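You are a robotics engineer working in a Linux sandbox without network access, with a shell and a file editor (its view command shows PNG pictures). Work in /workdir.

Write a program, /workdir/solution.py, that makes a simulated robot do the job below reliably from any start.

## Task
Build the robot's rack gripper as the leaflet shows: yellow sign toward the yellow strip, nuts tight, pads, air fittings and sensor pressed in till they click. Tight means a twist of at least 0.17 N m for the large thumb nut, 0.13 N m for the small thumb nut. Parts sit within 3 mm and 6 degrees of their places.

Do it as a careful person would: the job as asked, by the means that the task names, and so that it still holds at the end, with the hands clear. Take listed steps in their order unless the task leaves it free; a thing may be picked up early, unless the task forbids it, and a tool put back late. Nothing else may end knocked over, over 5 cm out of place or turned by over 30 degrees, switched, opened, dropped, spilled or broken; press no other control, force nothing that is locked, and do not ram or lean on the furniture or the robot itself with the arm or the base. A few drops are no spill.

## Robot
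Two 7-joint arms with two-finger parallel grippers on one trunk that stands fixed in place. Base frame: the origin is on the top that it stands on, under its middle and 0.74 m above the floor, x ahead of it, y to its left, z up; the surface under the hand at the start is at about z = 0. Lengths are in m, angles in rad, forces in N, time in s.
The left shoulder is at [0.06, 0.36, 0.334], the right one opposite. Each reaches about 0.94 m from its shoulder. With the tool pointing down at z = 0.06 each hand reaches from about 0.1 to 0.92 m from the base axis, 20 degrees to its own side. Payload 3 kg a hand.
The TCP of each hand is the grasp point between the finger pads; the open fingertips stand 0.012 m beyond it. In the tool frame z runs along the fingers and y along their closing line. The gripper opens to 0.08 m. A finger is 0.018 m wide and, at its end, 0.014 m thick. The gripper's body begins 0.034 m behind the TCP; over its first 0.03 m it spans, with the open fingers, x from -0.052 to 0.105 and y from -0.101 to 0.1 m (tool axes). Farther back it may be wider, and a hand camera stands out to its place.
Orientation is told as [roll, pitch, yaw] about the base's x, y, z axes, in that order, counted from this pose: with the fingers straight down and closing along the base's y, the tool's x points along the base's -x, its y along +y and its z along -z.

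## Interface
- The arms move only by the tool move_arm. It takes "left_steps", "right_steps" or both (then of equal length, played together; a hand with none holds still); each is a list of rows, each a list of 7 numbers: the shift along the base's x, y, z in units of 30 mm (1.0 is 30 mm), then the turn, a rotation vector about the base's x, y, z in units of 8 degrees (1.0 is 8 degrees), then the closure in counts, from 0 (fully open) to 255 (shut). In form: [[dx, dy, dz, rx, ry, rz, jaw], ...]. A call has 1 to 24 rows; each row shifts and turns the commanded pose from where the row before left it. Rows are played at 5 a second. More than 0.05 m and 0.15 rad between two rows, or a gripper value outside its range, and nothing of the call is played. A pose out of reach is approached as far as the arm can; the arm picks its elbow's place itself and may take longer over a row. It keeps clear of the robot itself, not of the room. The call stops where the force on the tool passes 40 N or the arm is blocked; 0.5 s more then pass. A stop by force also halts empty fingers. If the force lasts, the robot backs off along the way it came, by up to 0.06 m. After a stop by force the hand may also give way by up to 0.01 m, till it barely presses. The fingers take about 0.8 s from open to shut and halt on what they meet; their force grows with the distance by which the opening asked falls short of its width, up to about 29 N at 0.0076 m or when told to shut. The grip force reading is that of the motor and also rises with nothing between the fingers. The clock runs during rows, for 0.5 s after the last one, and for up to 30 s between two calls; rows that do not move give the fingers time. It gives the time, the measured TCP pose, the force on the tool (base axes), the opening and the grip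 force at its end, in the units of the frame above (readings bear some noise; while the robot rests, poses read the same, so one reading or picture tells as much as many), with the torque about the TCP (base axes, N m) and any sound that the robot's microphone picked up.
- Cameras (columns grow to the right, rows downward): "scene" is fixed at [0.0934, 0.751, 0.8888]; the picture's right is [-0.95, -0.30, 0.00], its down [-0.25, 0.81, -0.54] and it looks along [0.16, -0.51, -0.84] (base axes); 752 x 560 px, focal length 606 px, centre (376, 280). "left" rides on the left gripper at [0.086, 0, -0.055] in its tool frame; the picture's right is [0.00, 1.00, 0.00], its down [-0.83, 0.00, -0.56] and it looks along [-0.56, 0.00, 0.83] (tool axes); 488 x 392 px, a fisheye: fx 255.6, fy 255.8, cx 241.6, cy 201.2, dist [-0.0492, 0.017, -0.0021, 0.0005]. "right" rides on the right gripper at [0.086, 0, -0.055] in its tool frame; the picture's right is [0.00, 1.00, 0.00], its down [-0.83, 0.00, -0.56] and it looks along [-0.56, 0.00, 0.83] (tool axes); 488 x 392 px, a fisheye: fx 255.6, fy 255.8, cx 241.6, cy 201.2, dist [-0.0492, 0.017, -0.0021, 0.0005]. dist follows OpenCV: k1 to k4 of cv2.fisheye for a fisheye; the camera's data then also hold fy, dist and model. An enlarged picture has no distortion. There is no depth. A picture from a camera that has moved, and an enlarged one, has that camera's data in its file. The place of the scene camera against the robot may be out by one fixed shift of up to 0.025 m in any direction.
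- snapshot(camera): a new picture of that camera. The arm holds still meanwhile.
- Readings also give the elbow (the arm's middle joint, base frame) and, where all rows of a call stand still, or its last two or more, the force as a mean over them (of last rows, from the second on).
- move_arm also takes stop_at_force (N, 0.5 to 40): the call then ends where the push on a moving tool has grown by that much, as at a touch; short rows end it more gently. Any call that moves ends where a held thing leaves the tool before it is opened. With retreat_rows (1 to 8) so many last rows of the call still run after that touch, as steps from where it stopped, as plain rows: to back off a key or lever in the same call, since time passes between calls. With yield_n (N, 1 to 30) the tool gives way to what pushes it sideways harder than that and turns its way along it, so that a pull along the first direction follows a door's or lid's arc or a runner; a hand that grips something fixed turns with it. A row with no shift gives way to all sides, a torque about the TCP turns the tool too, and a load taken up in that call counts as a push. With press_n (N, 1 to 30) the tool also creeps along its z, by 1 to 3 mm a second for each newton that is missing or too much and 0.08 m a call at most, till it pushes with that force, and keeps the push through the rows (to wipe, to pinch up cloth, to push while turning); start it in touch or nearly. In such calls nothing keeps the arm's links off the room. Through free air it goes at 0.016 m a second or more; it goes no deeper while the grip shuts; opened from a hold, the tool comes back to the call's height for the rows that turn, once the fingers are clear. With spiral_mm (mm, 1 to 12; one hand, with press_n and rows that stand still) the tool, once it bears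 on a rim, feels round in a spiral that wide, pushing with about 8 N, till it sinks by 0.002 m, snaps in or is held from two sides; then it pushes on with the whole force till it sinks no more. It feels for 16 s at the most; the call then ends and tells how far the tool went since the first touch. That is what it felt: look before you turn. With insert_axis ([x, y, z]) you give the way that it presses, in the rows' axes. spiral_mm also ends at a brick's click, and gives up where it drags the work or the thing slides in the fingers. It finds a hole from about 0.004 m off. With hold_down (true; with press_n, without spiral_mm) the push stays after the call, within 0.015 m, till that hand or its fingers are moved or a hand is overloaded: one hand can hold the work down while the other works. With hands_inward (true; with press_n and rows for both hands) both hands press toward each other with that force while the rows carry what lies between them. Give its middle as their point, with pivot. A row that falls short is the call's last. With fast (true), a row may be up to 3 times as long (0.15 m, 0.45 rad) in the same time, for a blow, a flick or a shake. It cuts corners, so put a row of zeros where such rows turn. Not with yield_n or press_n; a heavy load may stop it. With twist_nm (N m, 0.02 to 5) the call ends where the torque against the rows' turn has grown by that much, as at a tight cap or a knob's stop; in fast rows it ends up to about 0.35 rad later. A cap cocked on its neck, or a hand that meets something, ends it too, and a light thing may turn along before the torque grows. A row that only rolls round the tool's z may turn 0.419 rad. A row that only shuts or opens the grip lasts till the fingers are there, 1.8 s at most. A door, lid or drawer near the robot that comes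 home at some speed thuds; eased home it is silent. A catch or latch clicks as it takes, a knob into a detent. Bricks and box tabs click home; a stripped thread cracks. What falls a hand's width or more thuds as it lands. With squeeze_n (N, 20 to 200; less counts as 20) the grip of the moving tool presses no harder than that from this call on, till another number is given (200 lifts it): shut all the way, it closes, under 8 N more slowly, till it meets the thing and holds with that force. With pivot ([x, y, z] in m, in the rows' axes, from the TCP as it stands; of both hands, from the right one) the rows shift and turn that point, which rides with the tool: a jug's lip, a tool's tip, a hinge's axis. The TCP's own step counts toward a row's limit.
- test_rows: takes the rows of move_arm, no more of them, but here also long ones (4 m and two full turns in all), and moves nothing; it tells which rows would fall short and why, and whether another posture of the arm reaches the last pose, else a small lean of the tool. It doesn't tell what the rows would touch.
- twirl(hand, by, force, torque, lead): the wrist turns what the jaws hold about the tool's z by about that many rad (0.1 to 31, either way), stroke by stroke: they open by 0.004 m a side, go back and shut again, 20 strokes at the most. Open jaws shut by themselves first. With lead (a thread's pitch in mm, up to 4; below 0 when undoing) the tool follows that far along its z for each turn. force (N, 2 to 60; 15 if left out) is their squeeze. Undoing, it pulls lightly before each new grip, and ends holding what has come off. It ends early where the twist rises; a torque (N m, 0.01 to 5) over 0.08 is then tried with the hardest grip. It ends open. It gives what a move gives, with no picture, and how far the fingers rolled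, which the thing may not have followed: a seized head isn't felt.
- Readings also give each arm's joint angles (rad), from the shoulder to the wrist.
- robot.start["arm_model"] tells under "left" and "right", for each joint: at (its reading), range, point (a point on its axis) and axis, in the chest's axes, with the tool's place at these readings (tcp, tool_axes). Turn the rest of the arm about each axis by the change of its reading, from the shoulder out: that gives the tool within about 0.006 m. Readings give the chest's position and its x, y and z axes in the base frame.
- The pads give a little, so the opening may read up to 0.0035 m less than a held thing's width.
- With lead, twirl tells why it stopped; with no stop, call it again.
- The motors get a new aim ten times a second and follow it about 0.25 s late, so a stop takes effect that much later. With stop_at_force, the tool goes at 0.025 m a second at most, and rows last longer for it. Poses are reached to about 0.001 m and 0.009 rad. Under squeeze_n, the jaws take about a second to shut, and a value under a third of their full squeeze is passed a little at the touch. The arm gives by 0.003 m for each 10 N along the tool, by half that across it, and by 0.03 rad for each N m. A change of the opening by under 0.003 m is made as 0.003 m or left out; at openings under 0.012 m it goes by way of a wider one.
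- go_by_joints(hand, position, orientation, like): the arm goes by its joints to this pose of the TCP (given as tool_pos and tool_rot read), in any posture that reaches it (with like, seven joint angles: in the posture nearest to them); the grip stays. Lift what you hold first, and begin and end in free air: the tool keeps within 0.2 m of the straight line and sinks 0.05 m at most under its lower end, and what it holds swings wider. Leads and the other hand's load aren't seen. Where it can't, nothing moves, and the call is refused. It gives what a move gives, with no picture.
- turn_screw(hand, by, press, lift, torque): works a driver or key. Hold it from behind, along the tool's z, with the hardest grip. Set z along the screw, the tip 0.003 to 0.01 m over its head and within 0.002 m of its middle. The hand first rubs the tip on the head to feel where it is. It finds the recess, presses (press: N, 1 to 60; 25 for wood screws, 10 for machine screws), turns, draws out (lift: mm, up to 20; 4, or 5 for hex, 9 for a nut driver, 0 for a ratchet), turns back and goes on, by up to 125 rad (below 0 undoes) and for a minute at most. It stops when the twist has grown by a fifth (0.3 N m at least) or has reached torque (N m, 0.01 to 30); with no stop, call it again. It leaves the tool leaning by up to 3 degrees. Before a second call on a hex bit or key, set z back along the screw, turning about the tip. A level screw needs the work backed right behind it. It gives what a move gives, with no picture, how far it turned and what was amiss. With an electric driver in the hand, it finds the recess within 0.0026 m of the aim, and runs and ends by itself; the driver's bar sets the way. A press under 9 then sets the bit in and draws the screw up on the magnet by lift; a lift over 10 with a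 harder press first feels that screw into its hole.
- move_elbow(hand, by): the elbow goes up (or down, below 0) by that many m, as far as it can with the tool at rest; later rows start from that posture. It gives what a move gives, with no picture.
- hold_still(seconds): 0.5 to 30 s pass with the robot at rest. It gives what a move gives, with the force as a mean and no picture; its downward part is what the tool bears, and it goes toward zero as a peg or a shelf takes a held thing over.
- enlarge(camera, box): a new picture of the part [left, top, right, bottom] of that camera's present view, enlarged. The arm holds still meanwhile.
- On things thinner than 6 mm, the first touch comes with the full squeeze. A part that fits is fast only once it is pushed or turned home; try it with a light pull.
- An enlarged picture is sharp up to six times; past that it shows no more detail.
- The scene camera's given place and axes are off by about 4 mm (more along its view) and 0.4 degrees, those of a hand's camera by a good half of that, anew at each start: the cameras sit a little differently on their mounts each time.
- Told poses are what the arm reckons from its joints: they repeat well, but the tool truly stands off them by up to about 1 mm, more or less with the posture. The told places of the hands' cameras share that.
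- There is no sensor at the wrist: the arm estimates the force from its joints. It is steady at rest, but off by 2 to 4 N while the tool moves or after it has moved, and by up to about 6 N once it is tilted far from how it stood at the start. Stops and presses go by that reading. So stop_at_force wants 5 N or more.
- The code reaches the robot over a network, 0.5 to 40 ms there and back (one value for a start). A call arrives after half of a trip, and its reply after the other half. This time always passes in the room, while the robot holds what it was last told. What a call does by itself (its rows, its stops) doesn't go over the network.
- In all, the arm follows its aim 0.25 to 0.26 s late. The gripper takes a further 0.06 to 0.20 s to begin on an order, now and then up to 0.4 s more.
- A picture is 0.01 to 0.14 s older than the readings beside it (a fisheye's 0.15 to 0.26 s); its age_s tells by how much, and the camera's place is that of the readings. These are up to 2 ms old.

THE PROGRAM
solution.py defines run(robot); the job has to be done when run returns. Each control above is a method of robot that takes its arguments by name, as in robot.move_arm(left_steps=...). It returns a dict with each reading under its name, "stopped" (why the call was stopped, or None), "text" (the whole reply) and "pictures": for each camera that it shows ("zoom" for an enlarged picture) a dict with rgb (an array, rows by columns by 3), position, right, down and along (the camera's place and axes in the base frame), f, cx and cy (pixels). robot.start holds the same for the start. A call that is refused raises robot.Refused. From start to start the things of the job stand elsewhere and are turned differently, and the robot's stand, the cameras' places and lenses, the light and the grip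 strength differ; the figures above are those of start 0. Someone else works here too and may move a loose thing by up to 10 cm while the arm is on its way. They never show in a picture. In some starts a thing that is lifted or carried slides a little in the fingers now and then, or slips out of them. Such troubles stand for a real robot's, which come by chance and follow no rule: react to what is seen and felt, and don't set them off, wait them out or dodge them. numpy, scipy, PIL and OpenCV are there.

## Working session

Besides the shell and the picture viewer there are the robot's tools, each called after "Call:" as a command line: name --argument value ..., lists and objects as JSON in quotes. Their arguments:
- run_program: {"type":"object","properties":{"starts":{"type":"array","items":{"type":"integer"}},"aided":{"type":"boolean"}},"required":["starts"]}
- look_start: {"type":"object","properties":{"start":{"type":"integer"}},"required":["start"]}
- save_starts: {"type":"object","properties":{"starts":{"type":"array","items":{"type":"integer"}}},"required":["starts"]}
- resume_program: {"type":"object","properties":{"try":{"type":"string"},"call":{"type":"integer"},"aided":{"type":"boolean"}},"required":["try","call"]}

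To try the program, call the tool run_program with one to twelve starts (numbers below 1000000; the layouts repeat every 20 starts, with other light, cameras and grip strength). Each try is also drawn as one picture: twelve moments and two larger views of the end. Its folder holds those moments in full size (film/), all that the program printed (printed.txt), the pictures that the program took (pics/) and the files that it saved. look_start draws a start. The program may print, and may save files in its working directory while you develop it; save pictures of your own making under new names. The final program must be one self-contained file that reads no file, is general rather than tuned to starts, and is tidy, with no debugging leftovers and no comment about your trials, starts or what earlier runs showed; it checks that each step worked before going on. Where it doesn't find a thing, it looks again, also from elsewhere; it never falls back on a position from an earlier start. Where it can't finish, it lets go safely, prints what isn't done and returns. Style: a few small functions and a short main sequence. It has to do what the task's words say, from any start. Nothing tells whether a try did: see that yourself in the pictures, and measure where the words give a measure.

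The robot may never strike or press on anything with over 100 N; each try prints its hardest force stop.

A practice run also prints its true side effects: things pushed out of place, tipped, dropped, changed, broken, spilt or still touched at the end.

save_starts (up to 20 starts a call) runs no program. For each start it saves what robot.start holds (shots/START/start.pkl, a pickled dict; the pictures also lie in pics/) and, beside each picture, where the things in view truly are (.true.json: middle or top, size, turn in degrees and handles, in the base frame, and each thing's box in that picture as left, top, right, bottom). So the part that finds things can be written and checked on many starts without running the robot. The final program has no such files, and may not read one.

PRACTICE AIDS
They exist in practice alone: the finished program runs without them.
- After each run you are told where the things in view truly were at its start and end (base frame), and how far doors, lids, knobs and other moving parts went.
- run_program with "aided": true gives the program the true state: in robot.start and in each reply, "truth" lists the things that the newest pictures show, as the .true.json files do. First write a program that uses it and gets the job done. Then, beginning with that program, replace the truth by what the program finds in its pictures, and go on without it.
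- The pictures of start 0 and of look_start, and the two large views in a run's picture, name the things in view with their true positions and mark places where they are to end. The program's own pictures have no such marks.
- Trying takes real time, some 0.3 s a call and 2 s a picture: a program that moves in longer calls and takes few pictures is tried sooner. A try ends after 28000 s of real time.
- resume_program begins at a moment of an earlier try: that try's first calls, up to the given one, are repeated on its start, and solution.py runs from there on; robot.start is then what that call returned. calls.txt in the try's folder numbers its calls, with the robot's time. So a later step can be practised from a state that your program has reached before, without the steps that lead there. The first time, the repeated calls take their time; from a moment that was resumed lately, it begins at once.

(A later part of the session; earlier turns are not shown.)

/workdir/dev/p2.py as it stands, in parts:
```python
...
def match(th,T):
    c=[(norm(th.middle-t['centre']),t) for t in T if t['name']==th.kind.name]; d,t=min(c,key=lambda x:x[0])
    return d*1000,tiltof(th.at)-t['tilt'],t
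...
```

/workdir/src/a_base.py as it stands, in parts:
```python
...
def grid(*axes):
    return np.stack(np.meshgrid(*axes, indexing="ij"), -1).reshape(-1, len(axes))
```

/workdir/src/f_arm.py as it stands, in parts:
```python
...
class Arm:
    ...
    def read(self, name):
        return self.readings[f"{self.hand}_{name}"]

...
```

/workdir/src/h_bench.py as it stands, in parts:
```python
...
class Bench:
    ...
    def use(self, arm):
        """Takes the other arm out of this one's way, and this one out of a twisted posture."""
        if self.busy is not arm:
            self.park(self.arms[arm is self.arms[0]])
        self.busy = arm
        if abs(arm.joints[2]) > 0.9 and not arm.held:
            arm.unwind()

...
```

```bash
cd /workdir && cat src/i_find.py src/j_plan.py
```

```text
# ---------------------------------------------------------------- finding the things

SMALL_KINDS = [kind for kind in KINDS.values() if kind.small]
LARGE_KINDS = [KINDS[name] for name in ("adapter plate", "gripper body", "gripper leaflet", "finger parts board",
                                        "gripper body board")]
LEVELS = (11 * MM, 0.0, 18 * MM)
Sighting = namedtuple("Sighting", "score share thing")
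score_of = attrgetter("score")


def loose_marks(view, things):
    """The pixels on edges that belong to none of these things."""
    claimed = np.zeros(view.size[::-1], np.uint8)
    width = int(np.ceil(2.5 + 2.5 * MM / view.pixel_size(view.on_level(view.size / 2, 0))))
    for shape, at in [(thing.shape, thing.at) for thing in things] + [screen[:2] for screen in view.screens]:
        lines = view.project(carry(at, shape.edge[shape.edges_from(carry(inverse(at), view.eye))]))[0]
        for pixel in lines[(abs(lines) < 2000).all(1)].astype(int):
            cv2.circle(claimed, pixel.tolist(), width, 1, -1)
        for patch in shape.cover:
            pixels, depth = view.project(carry(at, patch))
            if depth.min() > 0.02:
                outline = cv2.convexHull(pixels.astype(np.int32))
                cv2.polylines(cv2.fillConvexPoly(claimed, outline, 1), [outline], True, 1, 2 * width)
    return (view.edges[0] > 0.55) & (claimed == 0)


def sighting(thing, views, others):
    """Weighs a pose by the views, and by whether the thing then rests on something, neither sunk nor afloat."""
    seen, found = sum(evidence(thing.shape, thing.at, view) for view in views) + (1e-6, 0)
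    points = carry(thing.at, thing.kind.bulk)
    gaps = np.min([points[:, 2]] + [other.shape.distance(carry(inverse(other.at), points)) for other in others
                                    if norm(other.middle - thing.middle) < other.shape.radius + thing.shape.radius], axis=0)
    doubt = np.clip(2 * (gaps < -1.5 * MM).mean() - 0.06, 0, 0.25) + 0.1 * np.clip(gaps.min() / (2 * MM) - 1, 0, 1)
    share = found / seen - doubt * thing.kind.small
    return Sighting((share - 0.45) * seen, share, thing)


def refined(kind, at, views, others, level=False):
    slack = (0.2 * MM, 0.001) if level else (4 * MM, 0.25)
    reach, rounds = (3 * kind.step, 14) if level else (1.2 * kind.step, 9)
    at = fit(kind.shape, at, views, reach, (kind.step * 2,) * 2 + slack[:1] + slack[1:] * 2 + (0.25,), rounds)
    return max((sighting(Thing(kind, at @ double), views, others) for double in kind.doubles), key=score_of)


def polished(thing, views, others):
    """The best that comes of fitting a thing anew from poses round about its own."""
    starts = [nudged(thing.at, np.append(0 * axis, 0.2 * axis), thing.middle) for axis in (X, Y, Z, -X, -Y, -Z)]
    starts += [thing.at @ double for double in thing.kind.doubles]
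    return max((refined(thing.kind, at, views, others) for at in starts), key=score_of)


def overlap(one, other):
    if norm(one.middle - other.middle) > one.shape.radius + other.shape.radius:
        return False
    sunk = [(b.shape.distance(carry(inverse(b.at) @ a.at, a.shape.cloud)) < -MM).mean() for a, b in ((one, other), (other, one))]
    return max(sunk) > 0.04 or norm(one.middle - other.middle) < 9 * MM


def places_for(kind, view, middle, radius, others):
    """Spots round a point, on the table or on what stands there, where the view shows a sign of such a thing."""
    relief, places = Relief(others), middle * (1, 1, 0) + grid(*[np.arange(-radius, radius, kind.step)] * 2, [0])
    places = places[norm((places - middle)[:, :2]) < radius]
    levels = np.round([relief.height(places + step) for step in grid(*[(-0.4, 0, 0.4)] * 2, [0]) * kind.shape.radius], 3)
    places = np.unique(np.concatenate([places + Z * level[:, None] for level in np.sort(levels, axis=0)[::4]]), axis=0)
    places = places[view.frames(places + 10 * MM * Z)]
    columns, rows = view.project(places + 10 * MM * Z)[0].astype(int).T
    tints, signs = np.bincount(kind.shape.tint + 1)[1:], [loose_marks(view, [other for other in others if not other.fitted])]
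    if len(tints) and kind.small:
        signs.append(cv2.morphologyEx((view.tints[tints.argmax()] > 0.5).astype(np.uint8), cv2.MORPH_OPEN, np.ones((2, 2))))
    distances = [cv2.distanceTransform(1 - sign.astype(np.uint8), cv2.DIST_L2, 3)[rows, columns] for sign in signs]
    return places[np.max(distances, axis=0) * view.pixel_size(middle) < 0.45 * kind.shape.radius]


def recognise(kinds, views, middle, radius, others):
    """The things of these kinds that lie within a radius of a point, among some others that are known."""
    first, views = views[0], [view.behind([other for other in others if other.fitted]) for view in views]
    found, things = [], []
    for kind in kinds:
        places = places_for(kind, first, middle, radius + 5 * MM, others)
        found += [refined(kind, at, views, others) for at in guesses(kind, views, places, 12 if kind.small else 4)]
    taken = [other for other in others if other.kind.small and other.shape is not FINGER]
    for _, share, thing in sorted(found, key=score_of, reverse=True):
        if share > 0.45 and not any(overlap(thing, other) for other in things + taken):
            _, share, thing = polished(thing, views, others)
            things += [thing] * bool(share > 0.56 and not any(overlap(thing, other) for other in things + taken))
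    return [thing for thing in things if norm((thing.middle - middle)[:2]) < radius][:sum(kind.count for kind in kinds)]


def inspect(bench, point, kind):
    """Looks closely at a place from all sides, and notes what lies there: small parts, or else a thing of this kind."""
    kinds, radius, span = (SMALL_KINDS, 50 * MM, 0.15) if kind.small else ([kind], 40 * MM, 0.24)
    kinds = [kind for kind in kinds if len(bench.fitted(kind)) < kind.count]
    point = np.append(point[:2], min(0.7 * bench.relief().height(point, 6), 0.07) + 15 * MM)
    views = bench.look_round(point, span, 0.23 if kind.small else 0.26)
    if views:
        others = [thing for thing in bench.things if thing.fitted or thing.kind not in kinds]
        found = recognise(kinds, views, point, radius, others)
        bench.forget([old for old in bench.things if old not in others and (
            norm((old.middle - point)[:2]) < radius - 6 * MM or any(overlap(old, new) for new in found))])
        bench.things += found


def overview(bench, offset):
    """Pictures of the whole table from high up, each with the arm that took it."""
    left, right = bench.arms
    pictures = []
    for arm, x, y, tilt, distance, span in ((right, 0.4, -0.25, CAMERA_SLANT, 0.42, 0.48), (right, 0.4, 0.1, CAMERA_SLANT, 0.42, 0.48),
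                                            (right, 0.52, 0.1, 0.2, 0.52, 0.8), (left, 0.4, 0.45, CAMERA_SLANT, 0.42, 0.48)):
        point = np.array([x, y, 0]) + offset
        bench.use(arm)
        bench.travel(arm, aimed(point, 0, tilt, distance), 0.33)
        pictures.append((arm, arm.picture(point - X * 0.08 * (span < 0.5), span)))
    return pictures


def large_thing(kind, views, known):
    """The best sighting of an upright large thing; one that stands on the table is sought beside those known."""
    levels = [0.0] if kind.floor else LEVELS
    places = grid(np.arange(0.1, 0.75, kind.step), np.arange(-0.45, 0.7, kind.step), levels[:1])
    places = places[Relief([thing for thing in known if thing.kind.floor and kind.floor]).height(places, 50) == 0]
    poses = [at for view in views for at in guesses(kind, [view], places[view.frames(places)], 4)]
    poses = [at for number, at in enumerate(poses) if all(apart(kind, at, other) > kind.step for other in poses[:number])]
    best = max((refined(kind, at, views, [], True) for at in poses), key=score_of)
    return max(best, *(refined(kind, levelled(best.thing.at, z), views, [], True) for z in levels), key=score_of)


def cloth_heap(views):
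    """A heap that holds whatever the views show of the cloth."""
    points = []
    for view in views:
        mask = cv2.morphologyEx((view.tints[TINTS.index("teal")] > 0.5).astype(np.uint8), cv2.MORPH_OPEN, np.ones((13, 13)))
        points += list(view.on_level(np.argwhere(mask)[::7, ::-1].astype(float), 0.03)[:, :2] / MM)
    if len(points) < 30:
        return []
    rim = np.array(points)[ConvexHull(points).vertices]
    layers = [np.insert(rim.mean(0) + share * (rim - rim.mean(0)), 2, z, 1) for share, z in ((1.05, 0), (1.05, 50), (0.6, 145))]
    return [Thing(Kind("cloth", Shape([("teal", np.vstack(layers))], spacing=10)), np.eye(4))]


def unexplained(views, things):
    """Points of the table where the views show something unknown, and how strongly; straight lines hardly count."""
    points, weights = [], []
    for view in views:
        marks = loose_marks(view, things + FRAME_POSTS)
        total, *lean = (cv2.blur((marks * part).astype(np.float32), (21, 21))
                        for part in (1, np.cos(2 * view.edges[1]), np.sin(2 * view.edges[1])))
        points.append(view.on_level(np.argwhere(marks)[:, ::-1].astype(float), 15 * MM))
        weights.append((total - np.hypot(*lean))[marks])
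    points, weights = np.concatenate(points), np.concatenate(weights)
    inside = ((points[:, :2] > (0.06, -0.44)) & (points[:, :2] < (0.68, 0.66))).all(1)
    return points, weights * inside * (Relief(FRAME_POSTS).height(points, 25) == 0)


def find_large_things(bench, views, kinds):
    """Finds the loose things of these kinds anew, and takes the wall to be right behind the farthest thing."""
    parts = []
    for kind in kinds:
        bench.forget(bench.loose(kind) + bench.loose(WALL))
        if not bench.fitted(kind):
            _, share, thing = large_thing(kind, [view.behind(parts) for view in views], bench.things)
            bench.things += [thing] * bool(share > (0.4 if kind.floor else 0.6))
            parts += bench.loose(kind) * (not kind.floor)
    boards = Relief([thing for thing in bench.things if thing.kind.floor and thing.kind in LARGE_KINDS])
    for part in parts:
        level = boards.height(carry(part.at, 0.8 * part.shape.cloud)).max()
        part.at = refined(part.kind, levelled(part.at, level), views, [], True).thing.at
    ends = [carry(thing.at, thing.shape.corners)[:, 0].max() for thing in bench.things if thing.kind.name in KINDS]
    bench.things.append(Thing(WALL, flat(max(*ends, 0.68) + 10 * MM, 0)))


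def find_small_parts(bench, views):
    """Inspects one unknown spot of the views after the other, and then the work, till no small part is lacking."""
    visited, on_work = [], list(carry(bench.plate.at, grid(*[(-40 * MM, 40 * MM)] * 2, [0])))
    while any(kind.small for kind in bench.lacks()) and on_work:
        points, weights = unexplained(views, bench.things)
        weights *= norm(points[:, None] - np.array(visited + [9 * X])).min(1) > 35 * MM
        if weights.max() < 0.04 or len(visited) > 15:
            visited.append(on_work.pop())
        else:
            near = points[(norm(points - points[weights.argmax()]) < 50 * MM) & (weights > min(0.1, 0.7 * weights.max()))]
            visited.append((near.min(0) + near.max(0)) / 2)
        inspect(bench, visited[-1], SMALL_KINDS[0])


def find_work(bench, views):
    _, share, work = max((large_thing(bench.work.kind, [view], []) for view in views), key=score_of)
    if share < 0.45:
        raise Trouble("the tool plate isn't in sight")
    bench.place_work(work.at)


def survey(bench, offset=0 * X):
    """Finds the things on the table, and sets the hands' cameras right by the plate."""
    pictures = overview(bench, offset)
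    views = [view for _, view in pictures]
    bench.things = [thing for thing in bench.things if thing.kind.name in KINDS] + cloth_heap(views)
    find_work(bench, views)
    find_large_things(bench, views[:3], [KINDS["gripper leaflet"]])
    for arm in [arm for arm in bench.arms if arm.mount is CAMERA]:
        close_ups = bench.look_round(bench.plate.middle, 0.25, 0.25, [arm])
        if len(close_ups) < 2:
            raise Trouble(f"the {arm.hand} hand gets no good look at the tool plate")
        bench.place_work(arm.calibrate(close_ups, bench.plate.at))
    for arm, view in pictures:
        view.camera = view.tool @ arm.mount
    find_large_things(bench, views, LARGE_KINDS)
    for view in views:
        view.clue_maps.clear()
    find_small_parts(bench, views[:2] + views[3:])


# ---------------------------------------------------------------- choosing a grip

HAND_CORNERS = HAND_POINTS[ConvexHull(HAND_POINTS).vertices][::2]
STEEPEST = 62 * DEG
Move = namedtuple("Move", "cost thing arm grip width opening goal")
cost_of = attrgetter("cost")


def tilt_of(tools):
    return np.arccos(np.clip(-tools[..., 2, 2], -1, 1))


def toppled(kind, at):
    """The stance that a thing falls into when it is let go in a pose near one."""
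    ups = (at[:3, :3] @ kind.twins[:, :3, :3] @ np.transpose(kind.rests)).swapaxes(1, 2).reshape(-1, 3)
    corners = carry(at, kind.bulk)
    spin = Rotation.from_matrix(aligning(ups[ups[:, 2].argmax()], Z)).as_rotvec()
    return nudged(at, np.append(0 * spin, spin * (norm(spin) < 0.5)), corners[corners[:, 2].argmin()])


def rough_grips(thing):
    """Pinches from all round on whatever then lies between the pads; they may turn the part a little as they shut."""
    found = []
    for yaw, tilt in grid(np.arange(36) * 10 * DEG, (0, -0.6, 0.6)):
        grip = inverse(thing.at) @ pose(thing.middle, lean(yaw, tilt))
        for offset in grid(np.arange(-14, 15, 2), [0], (6.5, 9, 12)) * MM:
            points = carry(inverse(grip), thing.shape.cloud) + offset
            points = points[(abs(points[:, 0]) < 9.5 * MM) & (points[:, 2] < 12.5 * MM)]
            if len(points) > 20:
                low, high = points[:, 1].min(), points[:, 1].max()
                touches = np.array([points[abs(points[:, 1] - end) < MM, ::2].mean(0) for end in (low, high)])
                skew, margin = norm(touches[1] - touches[0]) / (high - low), ((9.5 * MM, 12.5 * MM) - abs(touches)).min()
                if skew < 0.5 and margin > 1.2 * MM and high - low < 50 * MM:
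                    found.append((grip @ pose(Y * (low + high) / 2 - offset), high - low, 1 + 4 * skew + 3 * MM / margin))
    return [np.array(column) for column in zip(*found)]


def roughly_clear(relief, tools, widths):
    tips = grid((-9 * MM, 9 * MM), SIDES, [12 * MM]) * (1 + Y * (np.reshape(widths, (-1, 1, 1)) / 2 + 8 * MM - 1))
    return (relief.room(carry(tools, tips), 1) > 0.6 * MM) & (relief.room(carry(tools, HAND_CORNERS), 4) > 2 * MM)


def fouls(kind, grip, width):
    """Whether a grip touches its part with more than the pads."""
    for points, gap in ((jaw_points(width + 1.6 * MM), 0), (HAND_POINTS, 3 * MM)):
        points = carry(grip, points)
        points = points[norm(points - kind.shape.middle) < kind.shape.radius + gap]
        if len(points) and kind.shape.distance(points).min() < gap:
            return True
    return False


def tightness(relief, tool, width):
    """What it costs to have the open hand at a pose (inf: no room), and how far it may be open there."""
    for cost, spare, margin in ((0, 16, 4), (0.2, 10, 4), (0.5, 10, 1), (0.7, 16, 1), (1.0, 6, 1)):
        opening = max(width + spare * MM, 13 * MM)
        if relief.admits(tool, opening, margin):
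            return cost, opening
    return np.inf, None


def candidates(bench, thing, stances, grips, widths, flaws):
    """Grips that may do, the most promising first: the cost so far, the grip's number and the row of its goals."""
    picks = thing.at @ grips
    usable = np.nonzero((tilt_of(picks) < STEEPEST) & (abs(picks[:, 2, 1]) < 0.6))[0]
    usable = usable[roughly_clear(bench.relief(), picks[usable], widths[usable] + 2 * MM)]
    costs = flaws[usable] + tilt_of(picks[usable]) ** 2 + 3 * abs(picks[usable, 2, 1])
    found = []
    for row, goals in enumerate(stances):
        places, leaning = goals[0] @ grips[usable], norm(turn_between(goals[0], toppled(thing.kind, goals[0]))) > 0.1
        fine = (tilt_of(places) < STEEPEST) & (abs(places[:, 2, 1]) < 0.2)
        fine[fine] = carry(places[fine], HAND_CORNERS)[..., 2].min(-1) > 2 * MM
        found += zip((costs + 0.9 * leaning + tilt_of(places) ** 2 + 3 * abs(places[:, 2, 1]))[fine], usable[fine], repeat(row))
    return sorted(found)


def best_moves(bench, thing, stances, extras=0.0, count=1, grips=None):
    """The easiest ways to take a thing to the best few of some goals, each under the number of its column.
    stances: rows of goals that differ by yaw and shift only; extras: what each column costs on top."""
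    here, rest, grips, best = bench.relief(), bench.relief(thing), grips or thing.kind.grips, {}
    extras, reached = np.broadcast_to(extras, stances.shape[1]), np.full(stances.shape[1] + count, np.inf)
    for cost, index, row in candidates(bench, thing, stances, *grips)[:6000]:
        limit = np.sort(reached)[count - 1]
        allowance = np.minimum(reached[:-count], limit) - extras - cost - 0.04 * min(limit, 4) - 0.04
        if allowance.max() < 0.2 * min(cost, 1):
            break
        grip, width = grips[0][index], grips[1][index]
        pick, places = thing.at @ grip, stances[row] @ grip
        strains = {arm: arm.strain(pick) + 0.2 * (arm is not bench.busy) for arm in bench.arms}
        if min(strains.values()) >= allowance.max() or not rest.admits(pick, width) or fouls(thing.kind, grip, width):
            continue
        cramp, opening = tightness(here, pick, width)
        ways = [(cramp + strain + arm.strain(places[column]), column, arm)
                for column in np.nonzero(roughly_clear(rest, places, width))[0]
                for arm, strain in strains.items() if cramp + strain < allowance[column]]
        ways = sorted((way for way in ways if way[0] < allowance[way[1]]), key=lambda way: way[0] + extras[way[1]])
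        for effort, column, arm in ways[:12]:
            total = cost + effort + extras[column] + tightness(rest, places[column], width)[0]
            if total < reached[column]:
                reached[column], best[column] = total, Move(total, thing, arm, grip, width, opening, stances[row, column])
    return best


def free_spots(bench, thing):
    """Level poses on a few bare places of the table, where a thing may be laid down with room round it."""
    relief, spots, size = bench.relief(thing), [], round(thing.shape.radius / MM)
    points = grid(np.arange(0.22, 0.6, 0.02), np.arange(-0.36, 0.56, 0.02), [0])
    poses = shifted(pose(rotation=turn(np.arange(12)[:, None] * 30 * DEG * Z)), points[:, None])
    footprint = thing.shape.cloud[::5] if not thing.kind.small else Z[None]
    bare = relief.height(carry(poses, footprint), 35 if thing.kind.small else 10).max(-1) == 0
    crowding = 10 * relief.height(points, size + 55) + 5 * relief.height(points, 110) + 2 * abs(points[:, 0] - 0.42)
    for number in np.argsort(crowding + norm(points - bench.plate.middle) + norm(points - thing.middle) / 2):
        if len(spots) < 3 and bare[number].any() and all(norm(points[number] - points[spot]) > 0.08 for spot in spots):
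            spots.append(number)
    return poses[spots][bare[spots]]


def stances_at(spots, kind, up, leans=()):
    """Rows of poses at the spots with an axis up, or leaning from that so little that the thing will fall into it."""
    return np.array([spots @ kind.resting(up, spin) @ twin for spin in [0 * X, *leans]
                     for twin in kind.twins[:1 if up[2] and not spin.any() else None]])


def plan_regrips(bench, thing, seat):
    """Moves that lay a thing down in the open; they count half, but include the cost of going on to the seat."""
    kind, lying, anchors, moves = thing.kind, thing.at, [(0, 1, seat)], []
    spots, toll = free_spots(bench, thing), 0.6 if kind.small else 1.3
    for up in kind.rests if len(spots) else ():
        onward = np.full(len(spots), 6.0)
        for cost, weight, thing.at in anchors:
            for column, move in best_moves(bench, thing, stances_at(spots, kind, up), count=5).items():
                onward[column] = min(onward[column], cost + weight * move.cost)
        if up[2]:
            anchors += [(onward.min() + toll, 0.5, spots[onward.argmin()] @ kind.resting(up, spin)) for spin in kind.leans]
        thing.at = lying
        found = best_moves(bench, thing, stances_at(spots, kind, up, kind.leans), 2 * (onward + toll)).values()
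        moves += [move._replace(cost=move.cost / 2) for move in found]
        if any(move.cost < anchors[-1][0] + 1.8 for move in moves):
            break
    return moves


def plan_clearing(bench, things):
    """Moves that take one of these things, or else a small neighbour, into the open just as it lies."""
    moves = []
    for other in bench.things:
        distance = min(norm(other.middle - thing.middle) for thing in things)
        if other.kind.small and not other.fitted and distance < 0.08:
            stances = stances_at(free_spots(bench, other), other.kind, other.at[2, :3])
            for grips in (other.kind.grips, rough_grips(other)) if stances.size else ():
                moves += best_moves(bench, other, stances, 100 * distance, grips=grips).values()
    return moves


def next_move(bench, kind, seat, patient):
    """The best move that brings a part of this kind to the seat or, with patience, makes that easier."""
    things = bench.loose(kind)
    if not things:
        raise Missing(Thing(kind, seat))
    for _ in range(6):
        moves = [move for thing in things for move in best_moves(bench, thing, (seat @ kind.twins)[None]).values()]
        if not moves or patient and min(map(cost_of, moves)) > 1.6:
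            moves += [move for thing in things for move in plan_regrips(bench, thing, seat)]
        move = min(moves or plan_clearing(bench, things), key=cost_of, default=None)
        if not move:
            break
        if bench.reaches(move.arm, move.thing.at @ move.grip, move.goal @ move.grip):
            return move
    raise Trouble(f"no grip is found for the {kind.name}")
```

```bash
cd /workdir && cat dev/trace.py dev/nutx.py; cat dev/tv.sh dev/ctx.sh dev/nuts.sh dev/ed.py
```

```text
import sys, pickle, json, resource, time, os
T0 = time.time()
np.set_printoptions(precision=1, suppress=True, linewidth=220)
TRACE = open("trace.txt", "w", buffering=1)
def tr(*a): print(*a, file=TRACE)
def fmt(T):
    y, t = yaw_and_tilt(T); return f"{T[:3,3]*1000} y{y/DEG:.0f} t{(t[:2]/DEG).round().astype(int)}"
def show(at): return f"{at[:3,3]*1000} rpy {Rotation.from_matrix(at[:3,:3]).as_euler('xyz',degrees=True)}"
def _stack():
    f, names = sys._getframe(2), []
    while f and f.f_code.co_name != "run":
        if f.f_code.co_name not in ("play", "call", "<genexpr>", "<listcomp>", "<lambda>", "_call", "_test"): names.append(f.f_code.co_name)
        f = f.f_back
    return ">".join(names[:4][::-1])
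NCALL = [0]
def _wrap():
    call = Arm.call
    def _call(self, control, **kw):
        NCALL[0] += 1
        try: r = call(self, control, **kw)
        except Trouble as e: tr(NCALL[0], _stack(), control, "REFUSED", e, kw); raise
        opt = {k: v for k, v in kw.items() if not k.endswith("_steps") and k not in ("hand", "camera", "box")}
        n = len(kw.get(self.hand + "_steps", []))
        extra = [l for l in r["text"].split("\n") if not l.startswith(("left_", "right_", "time_s", "chest", "left joints", "right joints", "stops so", "truth", "stopped"))]
        if control == "test_rows":
            if "every row is" not in r["text"]: tr(NCALL[0], _stack(), "TEST", n, r["text"][:230].replace("\n", " "))
            return r
        if control == "enlarge": tr(NCALL[0], _stack(), "PIC"); return r
        tr(NCALL[0], f"{r['time_s']:.0f}s", _stack(), self.hand[0], n or control, opt or "", fmt(self.tool), "F", np.array(self.read("force")), "Tz", self.read("wrist_torque")[2],
           f"gap {self.gap*1000:.1f}", f"q{self.joints}" if "travel" in _stack() else "", " ".join(extra)[:200], ("STOP " + r["stopped"].split(": ", 1)[-1][:70]) if r["stopped"] else "")
        return r
    Arm.call = _call
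_wrap()

def _wrap2():
    import time
    g = globals(); pics = [0]; truth = {}
    def true_of(thing, at=None):
        m = carry(thing.at if at is None else at, thing.shape.middle)
        if thing.kind.name == "work": m = carry(thing.at, PLATE.middle)
        c = [t for t in LAST.get("truth", []) if t["name"] == thing.kind.name.replace("work", "tool plate")]
        if not c: return ""
        t = min(c, key=lambda t: norm(m - t["centre"])); return f"true{(np.array(t['centre']) - m) * 1000} tilt{t.get('tilt')}"
    picture = Arm.picture
    def _picture(self, *a):
        v = picture(self, *a); pics[0] += 1; v.number = pics[0]; LAST["truth"] = self.readings.get("truth", []); return v
    Arm.picture = _picture
    measure_ = g["measure"]; drawn = {}
    def _measure(bench, view, thing, reach, doubt, start=None):
        at, share = measure_(bench, view, thing, reach, doubt, start)
        LAST.setdefault("shares", []).append(round(share, 2)); LAST["view"] = view
        return at, share
    g["measure"] = _measure
    def sketch(bench, view, things):
        im = drawn.setdefault(view.number, np.clip(view.image[:, :, ::-1] * 1.25, 0, 255).astype(np.uint8).copy())
        for t in things:
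            for p in view.project(visible_edges(t.shape, t.at, view.behind([o for o in bench.things if o is not t and not (o.fitted and t is bench.work)]))[0])[0]:
                cv2.circle(im, tuple(np.round(p * 16).astype(int)), 10, (255, 0, 255), -1, cv2.LINE_AA, 4)
        cv2.imwrite(f"v{view.number:03d}.jpg", im)
        for k in list(drawn)[:-3]: del drawn[k]
    def checker(name, which):
        f = g[name]
        def w(*a, **k):
            thing = which(*a); LAST["shares"] = []
            before = thing.at if name != "check_hold" else a[1].tool @ a[1].hold
            try: return f(*a, **k)
            finally:
                if LAST["shares"]:
                    v = LAST["view"]
                    tr(f"   {name} v{v.number} {thing.kind.name} d", (thing.middle - carry(before, thing.shape.middle)) * 1000, turn_between(before, thing.at) / DEG, "z", round(thing.at[2, 3] * 1000, 1), *LAST["shares"], true_of(thing))
                    sketch(a[0], v, [thing])
        g[name] = w
    checker("check_place", lambda b, a, t, *r: t); checker("check_hold", lambda b, a, *v: a.held); checker("check_work", lambda b, v, r: b.work)
    def logged(name, say):
        f = g[name]
        def w(*a, **k):
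            t0 = time.process_time(); r = f(*a, **k); tr(f"== {name} cpu {time.process_time() - t0:.1f}", say(r, *a)); return r
        g[name] = w
    logged("next_move", lambda m, b, *a: f"{m.thing.kind.name} {m.arm.hand} cost {m.cost:.2f} w{m.width*1000:.0f}/{m.opening*1000:.0f} pick {fmt(m.thing.at @ m.grip)} place {fmt(m.goal @ m.grip)}")
    logged("stroke", lambda r, *a: f"twist {r:.2f}")
    logged("recognise", lambda r, *a: " | ".join(f"{t.kind.name} {t.middle*1000} tilt{np.arccos(t.at[2,2])/DEG:.0f} {true_of(t)}" for t in r))
    logged("stroke_arc", lambda r, *a: f"{r[0]:.1f} {r[1].hand} {fmt(r[2][0])} .. {fmt(r[2][-1])}")
    logged("survey", lambda r, b, *a: f"lacks {[k.name for k in b.lacks()]}")
    for name in ("fasten", "recover"):
        def outer(name=name, f=g[name]):
            def w(bench, *a):
                tr(f"#### {name}", a[0].name if name == "fasten" else repr(a[0]), f"rss {resource.getrusage(0).ru_maxrss >> 10} wall {time.time() - T0:.0f}")
                if True:
                    STATES.append(dict(call=NCALL[0], step=name, things=[(t.kind.name, t.at, t.fitted, t.shape.recipe if t.kind.name == "cloth" else None) for t in bench.things], mounts=[x.mount for x in bench.arms], busy=bench.busy and bench.busy.hand))
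                    pickle.dump(STATES, open("states.pkl", "wb"))
                LAST["tries"] = LAST.get("tries", 0) + (name == "recover")
                if LAST["tries"] > 4 or name == "recover" and time.time() - T0 > 3300: raise RuntimeError("dev cap")
                r = f(bench, *a)
                if name == "fasten": LAST["tries"] = 0
                return r
            g[name] = w
        outer()
LAST, STATES = {}, []
_wrap2()

def _nutx():
    lift_, stroke_ = lift, stroke
    last = {}
    def _stroke(*a):
        last["a"] = a; return stroke_(*a)
    def _lift(bench, arm, *r):
        if sys._getframe(1).f_code.co_name == "tighten":
            tr("EXTRA strokes")
            for _ in range(3): stroke_(*last["a"])
        return lift_(bench, arm, *r)
    globals().update(stroke=_stroke, lift=_lift)
_nutx()
#!/bin/sh
# tv.sh run from-regex to-regex [width]
sed -n "/$2/,/$3/p" /workdir/runs/$1/trace.txt | grep -v -E "PIC$|TEST" | sed -E "s/ +/ /g; s/\[ /[/g; s/ \]/]/g; s/w>//; s/'//g; s/stop_at_force/saf/; s/the force on the tool changed by as much.*/touch/; s/^([0-9]+ [0-9]+s) [a-z_>]*>([a-z_]+>[a-z_]+) /\1 \2 /" | cut -c1-${4:-170}
ctx () 
{ 
    grep -v -E "PIC$" runs/$1/trace.txt | grep -m$5 -B$3 -A$4 -E "$2" | sed -E "s/ +/ /g; s/\[ /[/g; s/ \]/]/g; s/w>//; s/'//g; s/stop_at_force/saf/; s/the force on the tool changed by as much.*/touch/; s/^([0-9]+ [0-9]+s) [a-z_>]*>([a-z_]+>[a-z_]+) /\1 \2 /" | cut -c1-${6:-175};
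    echo ======
}
#!/bin/sh
# nuts.sh run from-regex
grep -E "^(== stroke|####|EXTRA|   check_place.*nut)|heard" /workdir/runs/$1/trace.txt | sed -n "/$2/,/${3:-fasten finger pad}/p" | sed -E 's/ +/ /g; s/ rss.*//; s/ d \[.*\] z/ z/; s/thumb nut//; s/ (0\.[0-9]+ ){4,}/ /; s/^== stroke_arc cpu [0-9.]+/ ARC/; s/t\[[^]]*\]//g' | cut -c1-120 | sed -E -e 's/== stroke cpu [0-9.]+ twist (-?)0\./\1/' | tr '\n' '|' | sed 's/| check/\n check/g; s/|==/\n==/g; s/|###/\n###/g; s/| ARC/\n ARC/g'; echo
def sub(p,a,b,n=1):
    p='/workdir/'+p; s=open(p).read(); assert a in s,(p,a); open(p,'w').write(s.replace(a,b,n))
def redef(p,name,text):
    """replace a top-level def/class (or method, when indented text) by name"""
    import re
    p='/workdir/'+p; s=open(p).read(); ind=re.match(r' *',text.lstrip('\n')).group() if text.strip() else ''
    m=re.search(rf'^{ind}(def|class) {name}\b.*?(?=^\n*(?:{"|".join(" "*k for k in range(0,len(ind)+1,4))})\S|\Z)',s,re.S|re.M); assert m,(p,name)
    open(p,'w').write(s[:m.start()]+(text.strip('\n')+'\n' if text.strip() else '')+(s[m.end():] if text.strip() else s[m.end():].lstrip('\n')))
```

```bash
cd /workdir && cat dev/st.py; for s in 1 4 5 8 12; do echo "=== $s"; dev/nuts.sh 025_start$s "fasten large" | cut -c1-420; done
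```

```text
import re,sys,numpy as np
L=open(f'/workdir/runs/{sys.argv[1]}/trace.txt').read().split('\n'); rounds=[]
for l in L:
    if l.startswith('== stroke_arc'): rounds.append([l[:110]])
    m=re.match(r'\d+ \d+s \S*stroke\S* [lr] \d+ +\[(.*?)\] y(-?\d+) t\[(.*?)\] F \[(.*?)\] Tz (\S+) gap (\S+)',l)
    if m and rounds: rounds[-1].append([*map(float,m[1].split()),float(m[2]),*map(float,m[4].split()),float(m[5]),float(m[6])])
np.set_printoptions(precision=2,suppress=True,linewidth=200)
for k in map(int,sys.argv[2:]):
    r=rounds[k]; print(r[0]); A=np.array(r[1:]); A=A[:len(A)//4*4].reshape(-1,4,9)
    print(' mean over last 12 strokes (back, shut, roll, open): x y z yaw Fx Fy Fz Tz gap'); print(A[-12:].mean(0)); print(' Tz'); print((A[-22:,:,7].T*100).astype(int)); print(' gap',A[-22:,1,8],A[-22:,2,8],sep='\n')
=== 1
#### fasten large 
 check_place v91 large  z 1.1 0.69 true[ 1.5 -0.5 -1. ] tilt0
 check_place v96 large  z 45.2 0.87 true[ 0.6 0.7 -1.2] tilt0
 ARC 0.7 right [364.5 217.3 58.1] y137  .. [364.5 217.3 58.1] y52 
 check_place v97 large  z 45.3 true[ 0.2 0.3 -1.3] tilt0|-04|-01|-05|-04|09|03|02|08|-04|06|-01|-01|-09|03|-02|-01|01|-06|-01|04|00|02|-05|-02|-05|36|00|47|-01|33|23
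 check_place v98 large  z 37.9 true[ 0.2 -0.4 0.1] tilt0|EXTRA strokes|18|09|-01
#### fasten large 
 check_place v99 large  z 18.4 0.87 true[ 0.8 -0. -0.4] tilt180
 check_place v102 large  z 11.5 0.91 true[ 1.4 -1.8 -0.6] tilt90
 check_place v105 large  z 0.0 0.82 true[ 0.5 -1.8 -0. ] tilt0
 check_place v110 large  z 45.6 0.84 true[ 0.5 -1.1 -1.6] tilt0
 ARC 1.5 right [371.5 103.1 62.1] y146  .. [371.5 103.1 62.1] y106 
 check_place v111 large  z 45.9 true[ 0.4 -1.2 -1.9] tilt0|-04|02|-02|-07|03|-01|04|02|01|01|-03|01|03|02|05|-01|00|-04|01|-01|04|-05|-02|01|-12|-05|-03|02|01|01|03|-02|09|01|06|-01|07|-08|-09|-05|05|00|06|01|05|-05|06|09|06|13|-11|-02|02|10|06|11|26|27|28|28
 check_place v112 large  z 39.0 true[ 0.1 -1. -1. ] tilt0|EXTRA strokes|18|25|31
#### fasten gripper finger
#### fasten gripper finger
#### fasten small 
 check_place v125 small  z 11.3 0.82 true[ 1.1 -0.6 -0.3] tilt0
 check_place v130 small  z 86.1 0.82 true[ 1.8 -0.6 -1.1] tilt0
 ARC 0.6 right [346.2 159.6 97.8] y-129  .. [346.2 159.6 97.8] y131 
 check_place v131 small  z 85.6 true[ 0.9 -0.4 -0.6] tilt0|03|00|00|02|02|03|-02|02|-05|-06|-04|01|-01|01|-01|00|-04|01|-11|00|01|-01|-12|-19|03|01|04|-04|04|-03|04|08|-07|17|-15|-10|-03|07|-08|05|11|03|03
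#### recover Trouble("the small  doesn't get tight")
#### fasten small 
 ARC 0.6 right [347. 159.3 97.8] y-129  .. [347. 159.3 97.8] y131 
 check_place v132 small  z 81.5 true[ 0.2 -1.1 -1.5] tilt0|00|19|-01|08|15|-02|04|15|10|04|11|19|14|-09|-01|14|08|15|-02|12|03|07|10|13|04|-04|-06|09|19|14|10|12|06|10|06|-16|16|27
 check_place v133 small  z 82.0 true[ 0. 0.6 -2. ] tilt0|EXTRA strokes|20|19|17
#### fasten small 
 check_place v134 small  z 0.5 0.83 true[-0.9 -1.8 -0.5] tilt0
 check_place v139 small  z 86.0 0.87 true[ 1. -1.9 -1. ] tilt0
 ARC 0.8 left [385. 164. 97.6] y49  .. [385. 164. 97.6] y-51 
 check_place v140 small  z 85.6 true[ 0.6 -1.3 -0.6] tilt0|-02|-03|01|-01|-01|-02|-01|-05|-01|-05|06|-01|04|-04|-02|-01|-10|03|00|-01|00|-05|35|28|23|29
 check_place v141 small  z 80.9 true[ 0.5 -1.4 -0.9] tilt0|EXTRA strokes|21|38|24
#### fasten finger pad|
=== 4
#### fasten large 
 check_place v82 large  z 11.2 0.88 true[ 0.5 -0.2 -0.2] tilt0
 check_place v87 large  z 44.2 0.8 true[-0.1 -0.3 -0.2] tilt0
 ARC 0.9 right [327.1 133.3 57.1] y132  .. [327.1 133.3 57.1] y47 
 check_place v88 large  z 42.8 true[-0. -0.1 1.2] tilt0|05|-12|02|-03|-02|-02|12|-07|-01|07|-02|02|04|-01|08|08|-09|07|-20|-18|-09|-11|10|13|02|20|47|21|12|23|06|07|26|08|10|27
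 check_place v89 large  z 35.3 true[-1.9 -1.2 2.7] tilt0|EXTRA strokes|40|08|04
#### fasten large 
 check_place v90 large  z -1.2 0.82 true[-0.1 0.3 1.2] tilt0
 check_place v95 large  z 43.3 0.93 true[-0.8 0.9 0.7] tilt0
 ARC 1.6 right [327.8 247. 59.3] y136  .. [327.8 247. 59.3] y96 
 check_place v96 large  z 43.3 true[-1. 0.7 0.7] tilt0|03|-02|-04|06|-03|-02|02|-03|-01|00|00|07|06|01|01|-15|01|-01|-02|01|02|-05|00|-09|12|-01|21|15|-03|01|-15|02|05|-01|-07|-14|-02|-07|-02|-02|-01|09|-11|01|-02|-02|02|-04|02|05|-01|-02|-15|-04|07|13|18|08|11|20|18|02|16|-12|01|08|08|19|09|04|14|14|05|00|16|21|10|19|22|20|-21|20|28|13|24|15|27|28
 check_place v97 large  z 37.4 true[-1.7 1.8 0.6] tilt0|EXTRA strokes|29|29|32
#### fasten gripper finger
#### fasten gripper finger
#### fasten small 
 check_place v110 small  z -0.1 0.82 true[0.9 0.9 0.1] tilt0
 check_place v115 small  z 84.3 0.87 true[ 0.2 -0.4 0.7] tilt0
 ARC 0.6 right [342.8 191.4 96.5] y-132  .. [342.8 191.4 96.5] y128 
 check_place v116 small  z 84.3 true[ 0.1 -0.4 0.7] tilt0|07|01|-14|14|-03|-08|08|00|16|-01|-02|02|00|-19|-05|-13|16|-12|05|00|02|-08|-21|02|01|-03|-01|-04|-07|-23|00|05|00|-11|-02|08|02|03|03|-03|00|-07|15
#### recover Trouble("the small  doesn't get tight")
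#### fasten small 
 ARC 0.6 right [342.9 191.3 96.5] y-132  .. [342.9 191.3 96.5] y128 
 check_place v117 small  z 80.9 true[-0.8 -1.8 -0.9] tilt0|08|04|08|03|05|05|07|-02|05|-03|-01|06|04|-03|-12|08|-14|-10|04|05|08|09|00|08|-01|07|11|07|01|08|13|10|21|11|-04|11|12|09|-14|-02|04|12|09
#### recover Trouble("the small  doesn't get tight")
#### fasten small 
 ARC 0.7 right [343.8 190.8 96.5] y-132  .. [343.8 190.8 96.5] y133 
 check_place v118 small  z 80.8 true[-0. -0.6 -0.8] tilt0|05|17|02|15|17|16|18|08|15|00|14|19|13|25|15|17|18|32|19
 check_place v119 small  z 78.3 true[ 0.2 -1.4 1.7] tilt0|EXTRA strokes|18|09|18
#### fasten small 
 check_place v120 small  z 15.9 0.76 true[ 0.8 -0.1 0.1] tilt180
 check_place v123 small  z 9.5 0.82 true[ 0.8 0.4 -0.5] tilt90
 check_place v126 small  z -0.2 0.82 true[ 1.1 -0.1 0.2] tilt0
 check_place v131 small  z 84.7 0.88 true[1.2 0.4 0.3] tilt0
 ARC 0.7 right [302.8 192.5 96.5] y-139  .. [302.8 192.5 96.5] y126 
 check_place v132 small  z 83.5 true[0.8 0.4 1.5] tilt0|-01|01|-02|-02|00|00|-02|-01|07|12|06|01|-04|-03|11|01|-01|-02|-09|10|-03|10|-01|-04|-05|09|13|08|26|17|17|02|00|05|01|12|13|-14|12|18|23|26|07|13|15
#### recover Trouble("the small  doesn't get tight")
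#### fasten small 
 ARC 0.6 right [303.2 192.6 96.5] y-134  .. [303.2 192.6 96.5] y126 
 check_place v133 small  z 80.8 true[-0.4 -1.4 -0.8] tilt0|15|27|21|-03|20|22
 check_place v134 small  z 78.5 true[-1.2 -1.1 1.5] tilt0|EXTRA strokes|05|19|27
#### fasten finger pad|
=== 5
#### fasten large 
 check_place v86 large  z -0.8 0.86 true[-0.3 0. 0.8] tilt0
 check_place v91 large  z 45.0 0.87 true[-0.5 0.8 -1. ] tilt0
 ARC 0.9 right [342.5 261.2 59.5] y151  .. [342.5 261.2 59.5] y51 
 check_place v92 large  z 43.8 true[-0.5 0.9 0.2] tilt0|-12|-17|07|10|14|-09|-05|-07|11|-01|11|-01|03|10|13|03|11|-04|04|-05|05|47|77|29|26
 check_place v93 large  z 36.9 true[-0.9 0.5 1.1] tilt0|EXTRA strokes|37|26|42
#### fasten large 
 check_place v94 large  z -0.9 0.8 true[-0. 0. 0.9] tilt0
 check_place v99 large  z 43.3 0.81 true[0. 0.8 0.7] tilt0
 ARC 1.5 right [358.9 146.2 59.8] y149  .. [358.9 146.2 59.8] y109 
 check_place v100 large  z 43.4 true[0. 0.8 0.6] tilt0|-01|07|00|01|02|01|04|02|-02|-02|-03|-03|02|-06|-01|00|01|03|00|-03|09|09|-09|08|-02|09|-08|-01|00|01|09|10|-02|03|08|-02|-10|-01|01|04|18|-05|-13|11|-08|03|05|-14|-31|-05|13|00|-07|01|16|48|43|60|50
 check_place v101 large  z 36.5 true[-1.7 -1.1 1.5] tilt0|EXTRA strokes|30|44|30
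#### fasten gripper finger
#### fasten gripper finger
#### fasten small 
 check_place v114 small  z -1.0 0.84 true[-0.4 -0.2 1. ] tilt0
 check_place v119 small  z 84.3 0.85 true[0.4 0.8 0.7] tilt0
 ARC 0.7 right [329.6 199.2 96.6] y-126  .. [329.6 199.2 96.6] y139 
 check_place v120 small  z 83.8 true[0. 0.8 1.2] tilt0|-17|06|-01|-10|-12|15|16|-07|09|-02|-07|-15|-02|06|-13|03|02|11|09|02|-06|02|-10|04|-11|-08|-06|-15|03|-15|07|-06|-27|-05|-28|-06|-17|-03|-11|-12|-18|-04|-13|-03|-22
#### recover Trouble("the small  doesn't get tight")
#### fasten small 
 ARC 0.7 right [329.9 199.2 96.6] y-126  .. [329.9 199.2 96.6] y139 
 check_place v121 small  z 79.6 true[-0.8 0.1 0.4] tilt0|-23|-11|03|01|-08|-07|09|02|01|-16|12|-16|09|-27|-09|-06|10|-11|-05|-13|-13|-01|-28|01|-11|-16|-34|-05|-05|-12|-19|-02|00|-21|-10|-18|-06|-13|12|15|-23|20|-10|04|16
#### recover Trouble("the small  doesn't get tight")
#### fasten small 
 ARC 0.7 right [329.7 199.9 96.6] y-121  .. [329.7 199.9 96.6] y144 
 check_place v122 small  z 80.1 true[-0.7 0.2 -0.1] tilt0|-02|-06|04|06|03|-13|05|18|04|04|00|07|01|22|-06|-05|07|08|04|27|03|-06|-02|18|03|06|05|00|-01|-03|10|09|-03|09|00|32|13|09|12|04|06|10|12|23
 check_place v123 small  z 79.2 true[-0.5 0.6 0.8] tilt0|EXTRA strokes|11|13|22
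#### fasten small 
 check_place v124 small  z 4.0 0.88 true[-0.3 0.8 1. ] tilt60
 check_place v127 small  z 0.0 0.89 true[-0.6 0.5 -0. ] tilt0
 check_place v132 small  z 84.6 0.87 true[ 0.6 -0.1 0.4] tilt0
 ARC 0.6 right [368.4 205.1 96.4] y-124  .. [368.4 205.1 96.4] y136 
 check_place v133 small  z 84.7 true[-0.2 0.3 0.3] tilt0|-06|00|-07|-10|06|-05|-01|08|04|19|-08|-02|01|14|00|08|05|-19|-05|-05|11|13|29|23|29
 check_place v134 small  z 79.5 true[-0.1 0.4 0.5] tilt0|EXTRA strokes|16|15|36
#### fasten finger pad|
=== 8
#### fasten large 
 check_place v99 large  z -0.3 0.88 true[-0.3 -0.4 0.3] tilt0
 check_place v104 large  z 43.5 0.89 true[ 0. -1. 0.5] tilt0
 ARC 0.8 right [326. 167.9 56.7] y138  .. [326. 167.9 56.7] y58 
 check_place v105 large  z 43.6 true[ 0.1 -0.8 0.4] tilt0|-01|09|03|-02|03|-03|01|00|-02|-02|03|-07|03|12|02|02|01|-01|-01|-05|12|03|-15|00|-01|-06|03|18|-02|43|19|17|41|17|40|17|13|42
 check_place v106 large  z 38.0 true[ 0.5 -0.5 -0. ] tilt0|EXTRA strokes|30|21|-06
#### fasten large 
 check_place v107 large  z 10.5 0.83 true[-0.4 -0.7 0.5] tilt0
 check_place v112 large  z 43.6 0.88 true[-0.1 -0.5 0.4] tilt0
 ARC 1.5 right [341.1 54.5 60.1] y146  .. [341.1 54.5 60.1] y106 
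 check_place v113 large  z 43.7 true[ 0. -0.3 0.3] tilt0|-01|-02|-10|-01|02|16|-07|00|-01|-02|00|09|-02|00|-01|03|-04|-08|09|07|-03|-01|09|-04|00|-02|-02|02|-03|00|01|-11|02|-12|-06|-05|01|-03|-05|02|01|-02|02|-05|00|-01|-02|-01|-03|-01|00|-03|-01|12|-06|10|13|18|13|12|20|23|11|14|26|27|28
 check_place v114 large  z 36.6 true[-1.5 -2.1 1.4] tilt0|EXTRA strokes|16|18|22
#### fasten gripper finger
#### fasten gripper finger
#### fasten small 
 check_place v127 small  z -0.5 0.8 true[0.3 1.1 0.5] tilt0
 check_place v132 small  z 85.8 0.91 true[-0.6 0.5 -0.8] tilt0
 ARC 0.8 right [312.6 107.5 97.8] y-123  .. [312.6 107.5 97.8] y137 
 check_place v133 small  z 84.4 true[ 0.1 -0.3 0.6] tilt0|00|02|02|-01|-01|-01|07|-01|-06|-01|00|02|01|00|-08|-01|01|12|-01|00|-01|03|-10|13|03|08|12|08|-11|06|14|06|05|05|02|16|00|-02|14|01|10|09|02
#### recover Trouble("the small  doesn't get tight")
#### fasten small 
 ARC 0.7 right [311.9 108.2 97.8] y-123  .. [311.9 108.2 97.8] y142 
 check_place v134 small  z 80.4 true[-0.1 -0.6 -0.4] tilt0|13|18|15|14|19|09|22|17|18|22|22
 check_place v135 small  z 80.2 true[-0.9 -0.3 -0.2] tilt0|EXTRA strokes|16|18|16
#### fasten small 
 check_place v136 small  z 8.0 0.84 true[0.4 1.6 0.9] tilt90
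#### recover Missing("the small  can't be reached as it lies")
#### fasten small 
 check_place v141 small  z 8.0 0.81 true[-1.4 -0. 0.9] tilt90
 check_place v144 small  z 9.5 0.8 true[-0.8 -0.1 -0.5] tilt90
 check_place v147 small  z -0.0 0.85 true[ 0. -0.8 0. ] tilt0
 check_place v152 small  z 85.1 0.86 true[ 0.3 -0. -0.1] tilt0
 ARC 0.6 right [350.7 113. 96.9] y-122  .. [350.7 113. 96.9] y138 
 check_place v153 small  z 84.3 true[-0.1 0. 0.7] tilt0|00|-02|-01|-02|-02|-02|03|05|-01|02|05|-02|-02|-01|00|-01|-02|-01|-12|01|-01|01|-01|-03|02|05|04|-03|09|04|03|05|-05|17|08|07|06|04|-04|07|-12|05|20
#### recover Trouble("the small  doesn't get tight")
#### fasten small 
 ARC 0.6 right [351.1 112.9 96.9] y-122  .. [351.1 112.9 96.9] y138 
 check_place v154 small  z 80.4 true[-0.8 -1.2 -0.4] tilt0|17|13|14|21|31|18|20
 check_place v155 small  z 79.3 true[-0.3 -0.7 0.7] tilt0|EXTRA strokes|28|09|09
#### fasten finger pad|
=== 12
#### fasten large 
 check_place v88 large  z -0.1 0.84 true[-0.1 0.3 0.1] tilt0
 check_place v93 large  z 44.1 0.85 true[-0.4 -0.1 -0.1] tilt0
 ARC 0.7 right [312.4 207.1 57.1] y-139  .. [312.4 207.1 57.1] y136 
 check_place v94 large  z 44.4 true[-0.2 -0.2 -0.4] tilt0|-02|-06|-01|-01|00|06|-02|-01|-01|-03|-01|-04|00|00|00|-02|04|-01|-02|01|-04|00|-05|-03|07|-01|12|25|53|10|06|07|07|42|03|35
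 check_place v95 large  z 37.8 true[-0.7 0.4 0.2] tilt0|EXTRA strokes|00|-04|01
#### fasten large 
 check_place v96 large  z -0.1 0.88 true[-0.5 0.3 0.1] tilt0
 check_place v101 large  z 44.5 0.87 true[ 0.6 0.9 -0.5] tilt0
 ARC 1.4 right [426.4 201. 60.4] y-128  .. [426.4 201. 60.4] y-173 
 check_place v102 large  z 43.4 true[0.2 1. 0.6] tilt0|00|02|03|-01|00|01|01|-12|03|-02|-06|00|-02|-05|-01|03|-07|01|02|-05|-07|01|-03|09|-02|08|-08|07|09|-01|07|-04|02|-04|00|10|-01|09|-02|01|-03|04|-08|-01|01|03|00|01|47|41|39|44
 check_place v103 large  z 37.6 true[0.2 0.8 0.4] tilt0|EXTRA strokes|44|46|44
#### fasten gripper finger
#### fasten gripper finger
#### fasten small 
 check_place v116 small  z 10.4 0.88 true[-0.1 -0.1 0.6] tilt0
 check_place v121 small  z 84.9 0.85 true[0.4 1.1 0.1] tilt0
 ARC 0.6 right [367.6 183.9 97.1] y136  .. [367.6 183.9 97.1] y36 
 check_place v122 small  z 84.8 true[0.2 1.1 0.2] tilt0|-01|-01|-02|07|01|01|00|00|01|01|-02|-01|-03|-04|-03|02|-02|03|06|-02|-02|-01|07|18|03|11|07|12|08|06|06|-02|12|13|-02|07|03|14|16|15|-02|15|14
#### recover Trouble("the small  doesn't get tight")
#### fasten small 
 ARC 0.6 right [367.8 184. 97.1] y135  .. [367.8 184. 97.1] y35 
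 check_place v123 small  z 80.1 true[-0.2 0.3 -0.1] tilt0|11|18|04|24|17|12|15|17|12|21|-01|13|12|14|11|10|24|18|-05|17|11|07|15|10|04|09|25
 check_place v124 small  z 79.5 true[-0.9 -0.1 0.5] tilt0|EXTRA strokes|04|17|15
#### fasten small 
 check_place v125 small  z -0.8 0.83 true[-0.7 0.3 0.8] tilt0
#### recover Missing('the small  slipped out of the hand')
#### fasten small 
 check_place v130 small  z 3.7 0.85 true[ 0.1 0.4 -0.1] tilt38
#### recover Missing('the small  slipped out of the hand')
#### fasten small 
 check_place v144 small  z 8.6 0.83 true[-0.5 0.7 0.3] tilt90
#### recover Missing('the small  slipped out of the hand')
#### fasten small 
 check_place v150 small  z 8.4 0.85 true[-0.8 -0.2 0.2] tilt90
 check_place v153 small  z 0.2 0.84 true[-0.2 1. -0.2] tilt0
 check_place v158 small  z 85.2 0.92 true[-0.5 1. -0.2] tilt0
 ARC 0.7 right [369.5 223. 97. ] y137  .. [369.5 223. 97. ] y42 
 check_place v159 small  z 85.1 true[-0.7 0.8 -0.1] tilt0|02|00|02|04|04|02|-06|-04|02|-01|-03|05|03|-04|00|01|-05|-02|-11|-08|-03|-07|-02|18|06|16|20|22|20|18|19
 check_place v160 small  z 79.7 true[-0.3 0.4 0.3] tilt0|EXTRA strokes|13|18|24
#### fasten finger pad|
```

```bash
cd /workdir && cat > dev/st2.py <<'E'
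import re,sys,numpy as np
import matplotlib; matplotlib.use('Agg'); import matplotlib.pyplot as plt
def rounds_of(run):
    L=open(f'/workdir/runs/{run}/trace.txt').read().split('\n'); nuts=[]
    for l in L:
        if l.startswith('#### fasten'): name=l[12:17]; fresh=not retry if nuts else True; retry=False
        if l.startswith('#### recover'): retry=True
        if l.startswith('== stroke_arc'):
            if fresh or not nuts or 'mounted' in globals() and mounted: nuts.append([name,[]])
            fresh=False; globals()['mounted']=False
        if 'put_on' in l: globals()['mounted']=True
        m=re.match(r'\d+ \d+s \S*stroke\S* [lr] \d+ +\[(.*?)\] y(-?\d+) t\[(.*?)\] F \[(.*?)\] Tz (\S+) gap (\S+)',l)
        if m and nuts: nuts[-1][1].append([*map(float,m[1].split()),float(m[2]),*map(float,m[4].split()),float(m[5]),float(m[6])])
    return nuts
retry=False
runs=sys.argv[1:]; fig,ax=plt.subplots(len(runs),4,figsize=(20,3.1*len(runs)),squeeze=False)
for i,r in enumerate(runs):
    retry=False
    for j,(name,A) in enumerate(rounds_of(r)[:4]):
        A=np.array(A); A=A[:len(A)//4*4].reshape(-1,4,9)
        for k,c in enumerate('bgrk'): ax[i,j].plot(A[:,k,7],c,lw=1.6 if k==2 else .7)
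        ax[i,j].set_title(r+name); ax[i,j].grid(); ax[i,j].set_ylim(-.4,.8)
plt.tight_layout(); plt.savefig('/tmp/st2.png',dpi=80)
E
python3 -c "import matplotlib" && sed -i 's/^def rounds_of(run):/def rounds_of(run):\n    retry=False/' dev/st2.py && python3 dev/st2.py 025_start1 025_start4 025_start5 025_start8 025_start12; grep -l twirl runs/*/trace.txt runs/*/printed.txt runs/*/calls.txt 2>/dev/null | head; ls runs/025_start4 | grep -v '^v'
```

```text
runs/011_start0/printed.txt
runs/013_start0/printed.txt
runs/011_start0/calls.txt
runs/013_start0/calls.txt
calls.txt
film
film.png
pics
printed.txt
solution.py
states.pkl
trace.txtTraceback (most recent call last):
  File "<string>", line 1, in <module>
    import matplotlib
ModuleNotFoundError: No module named 'matplotlib'
```

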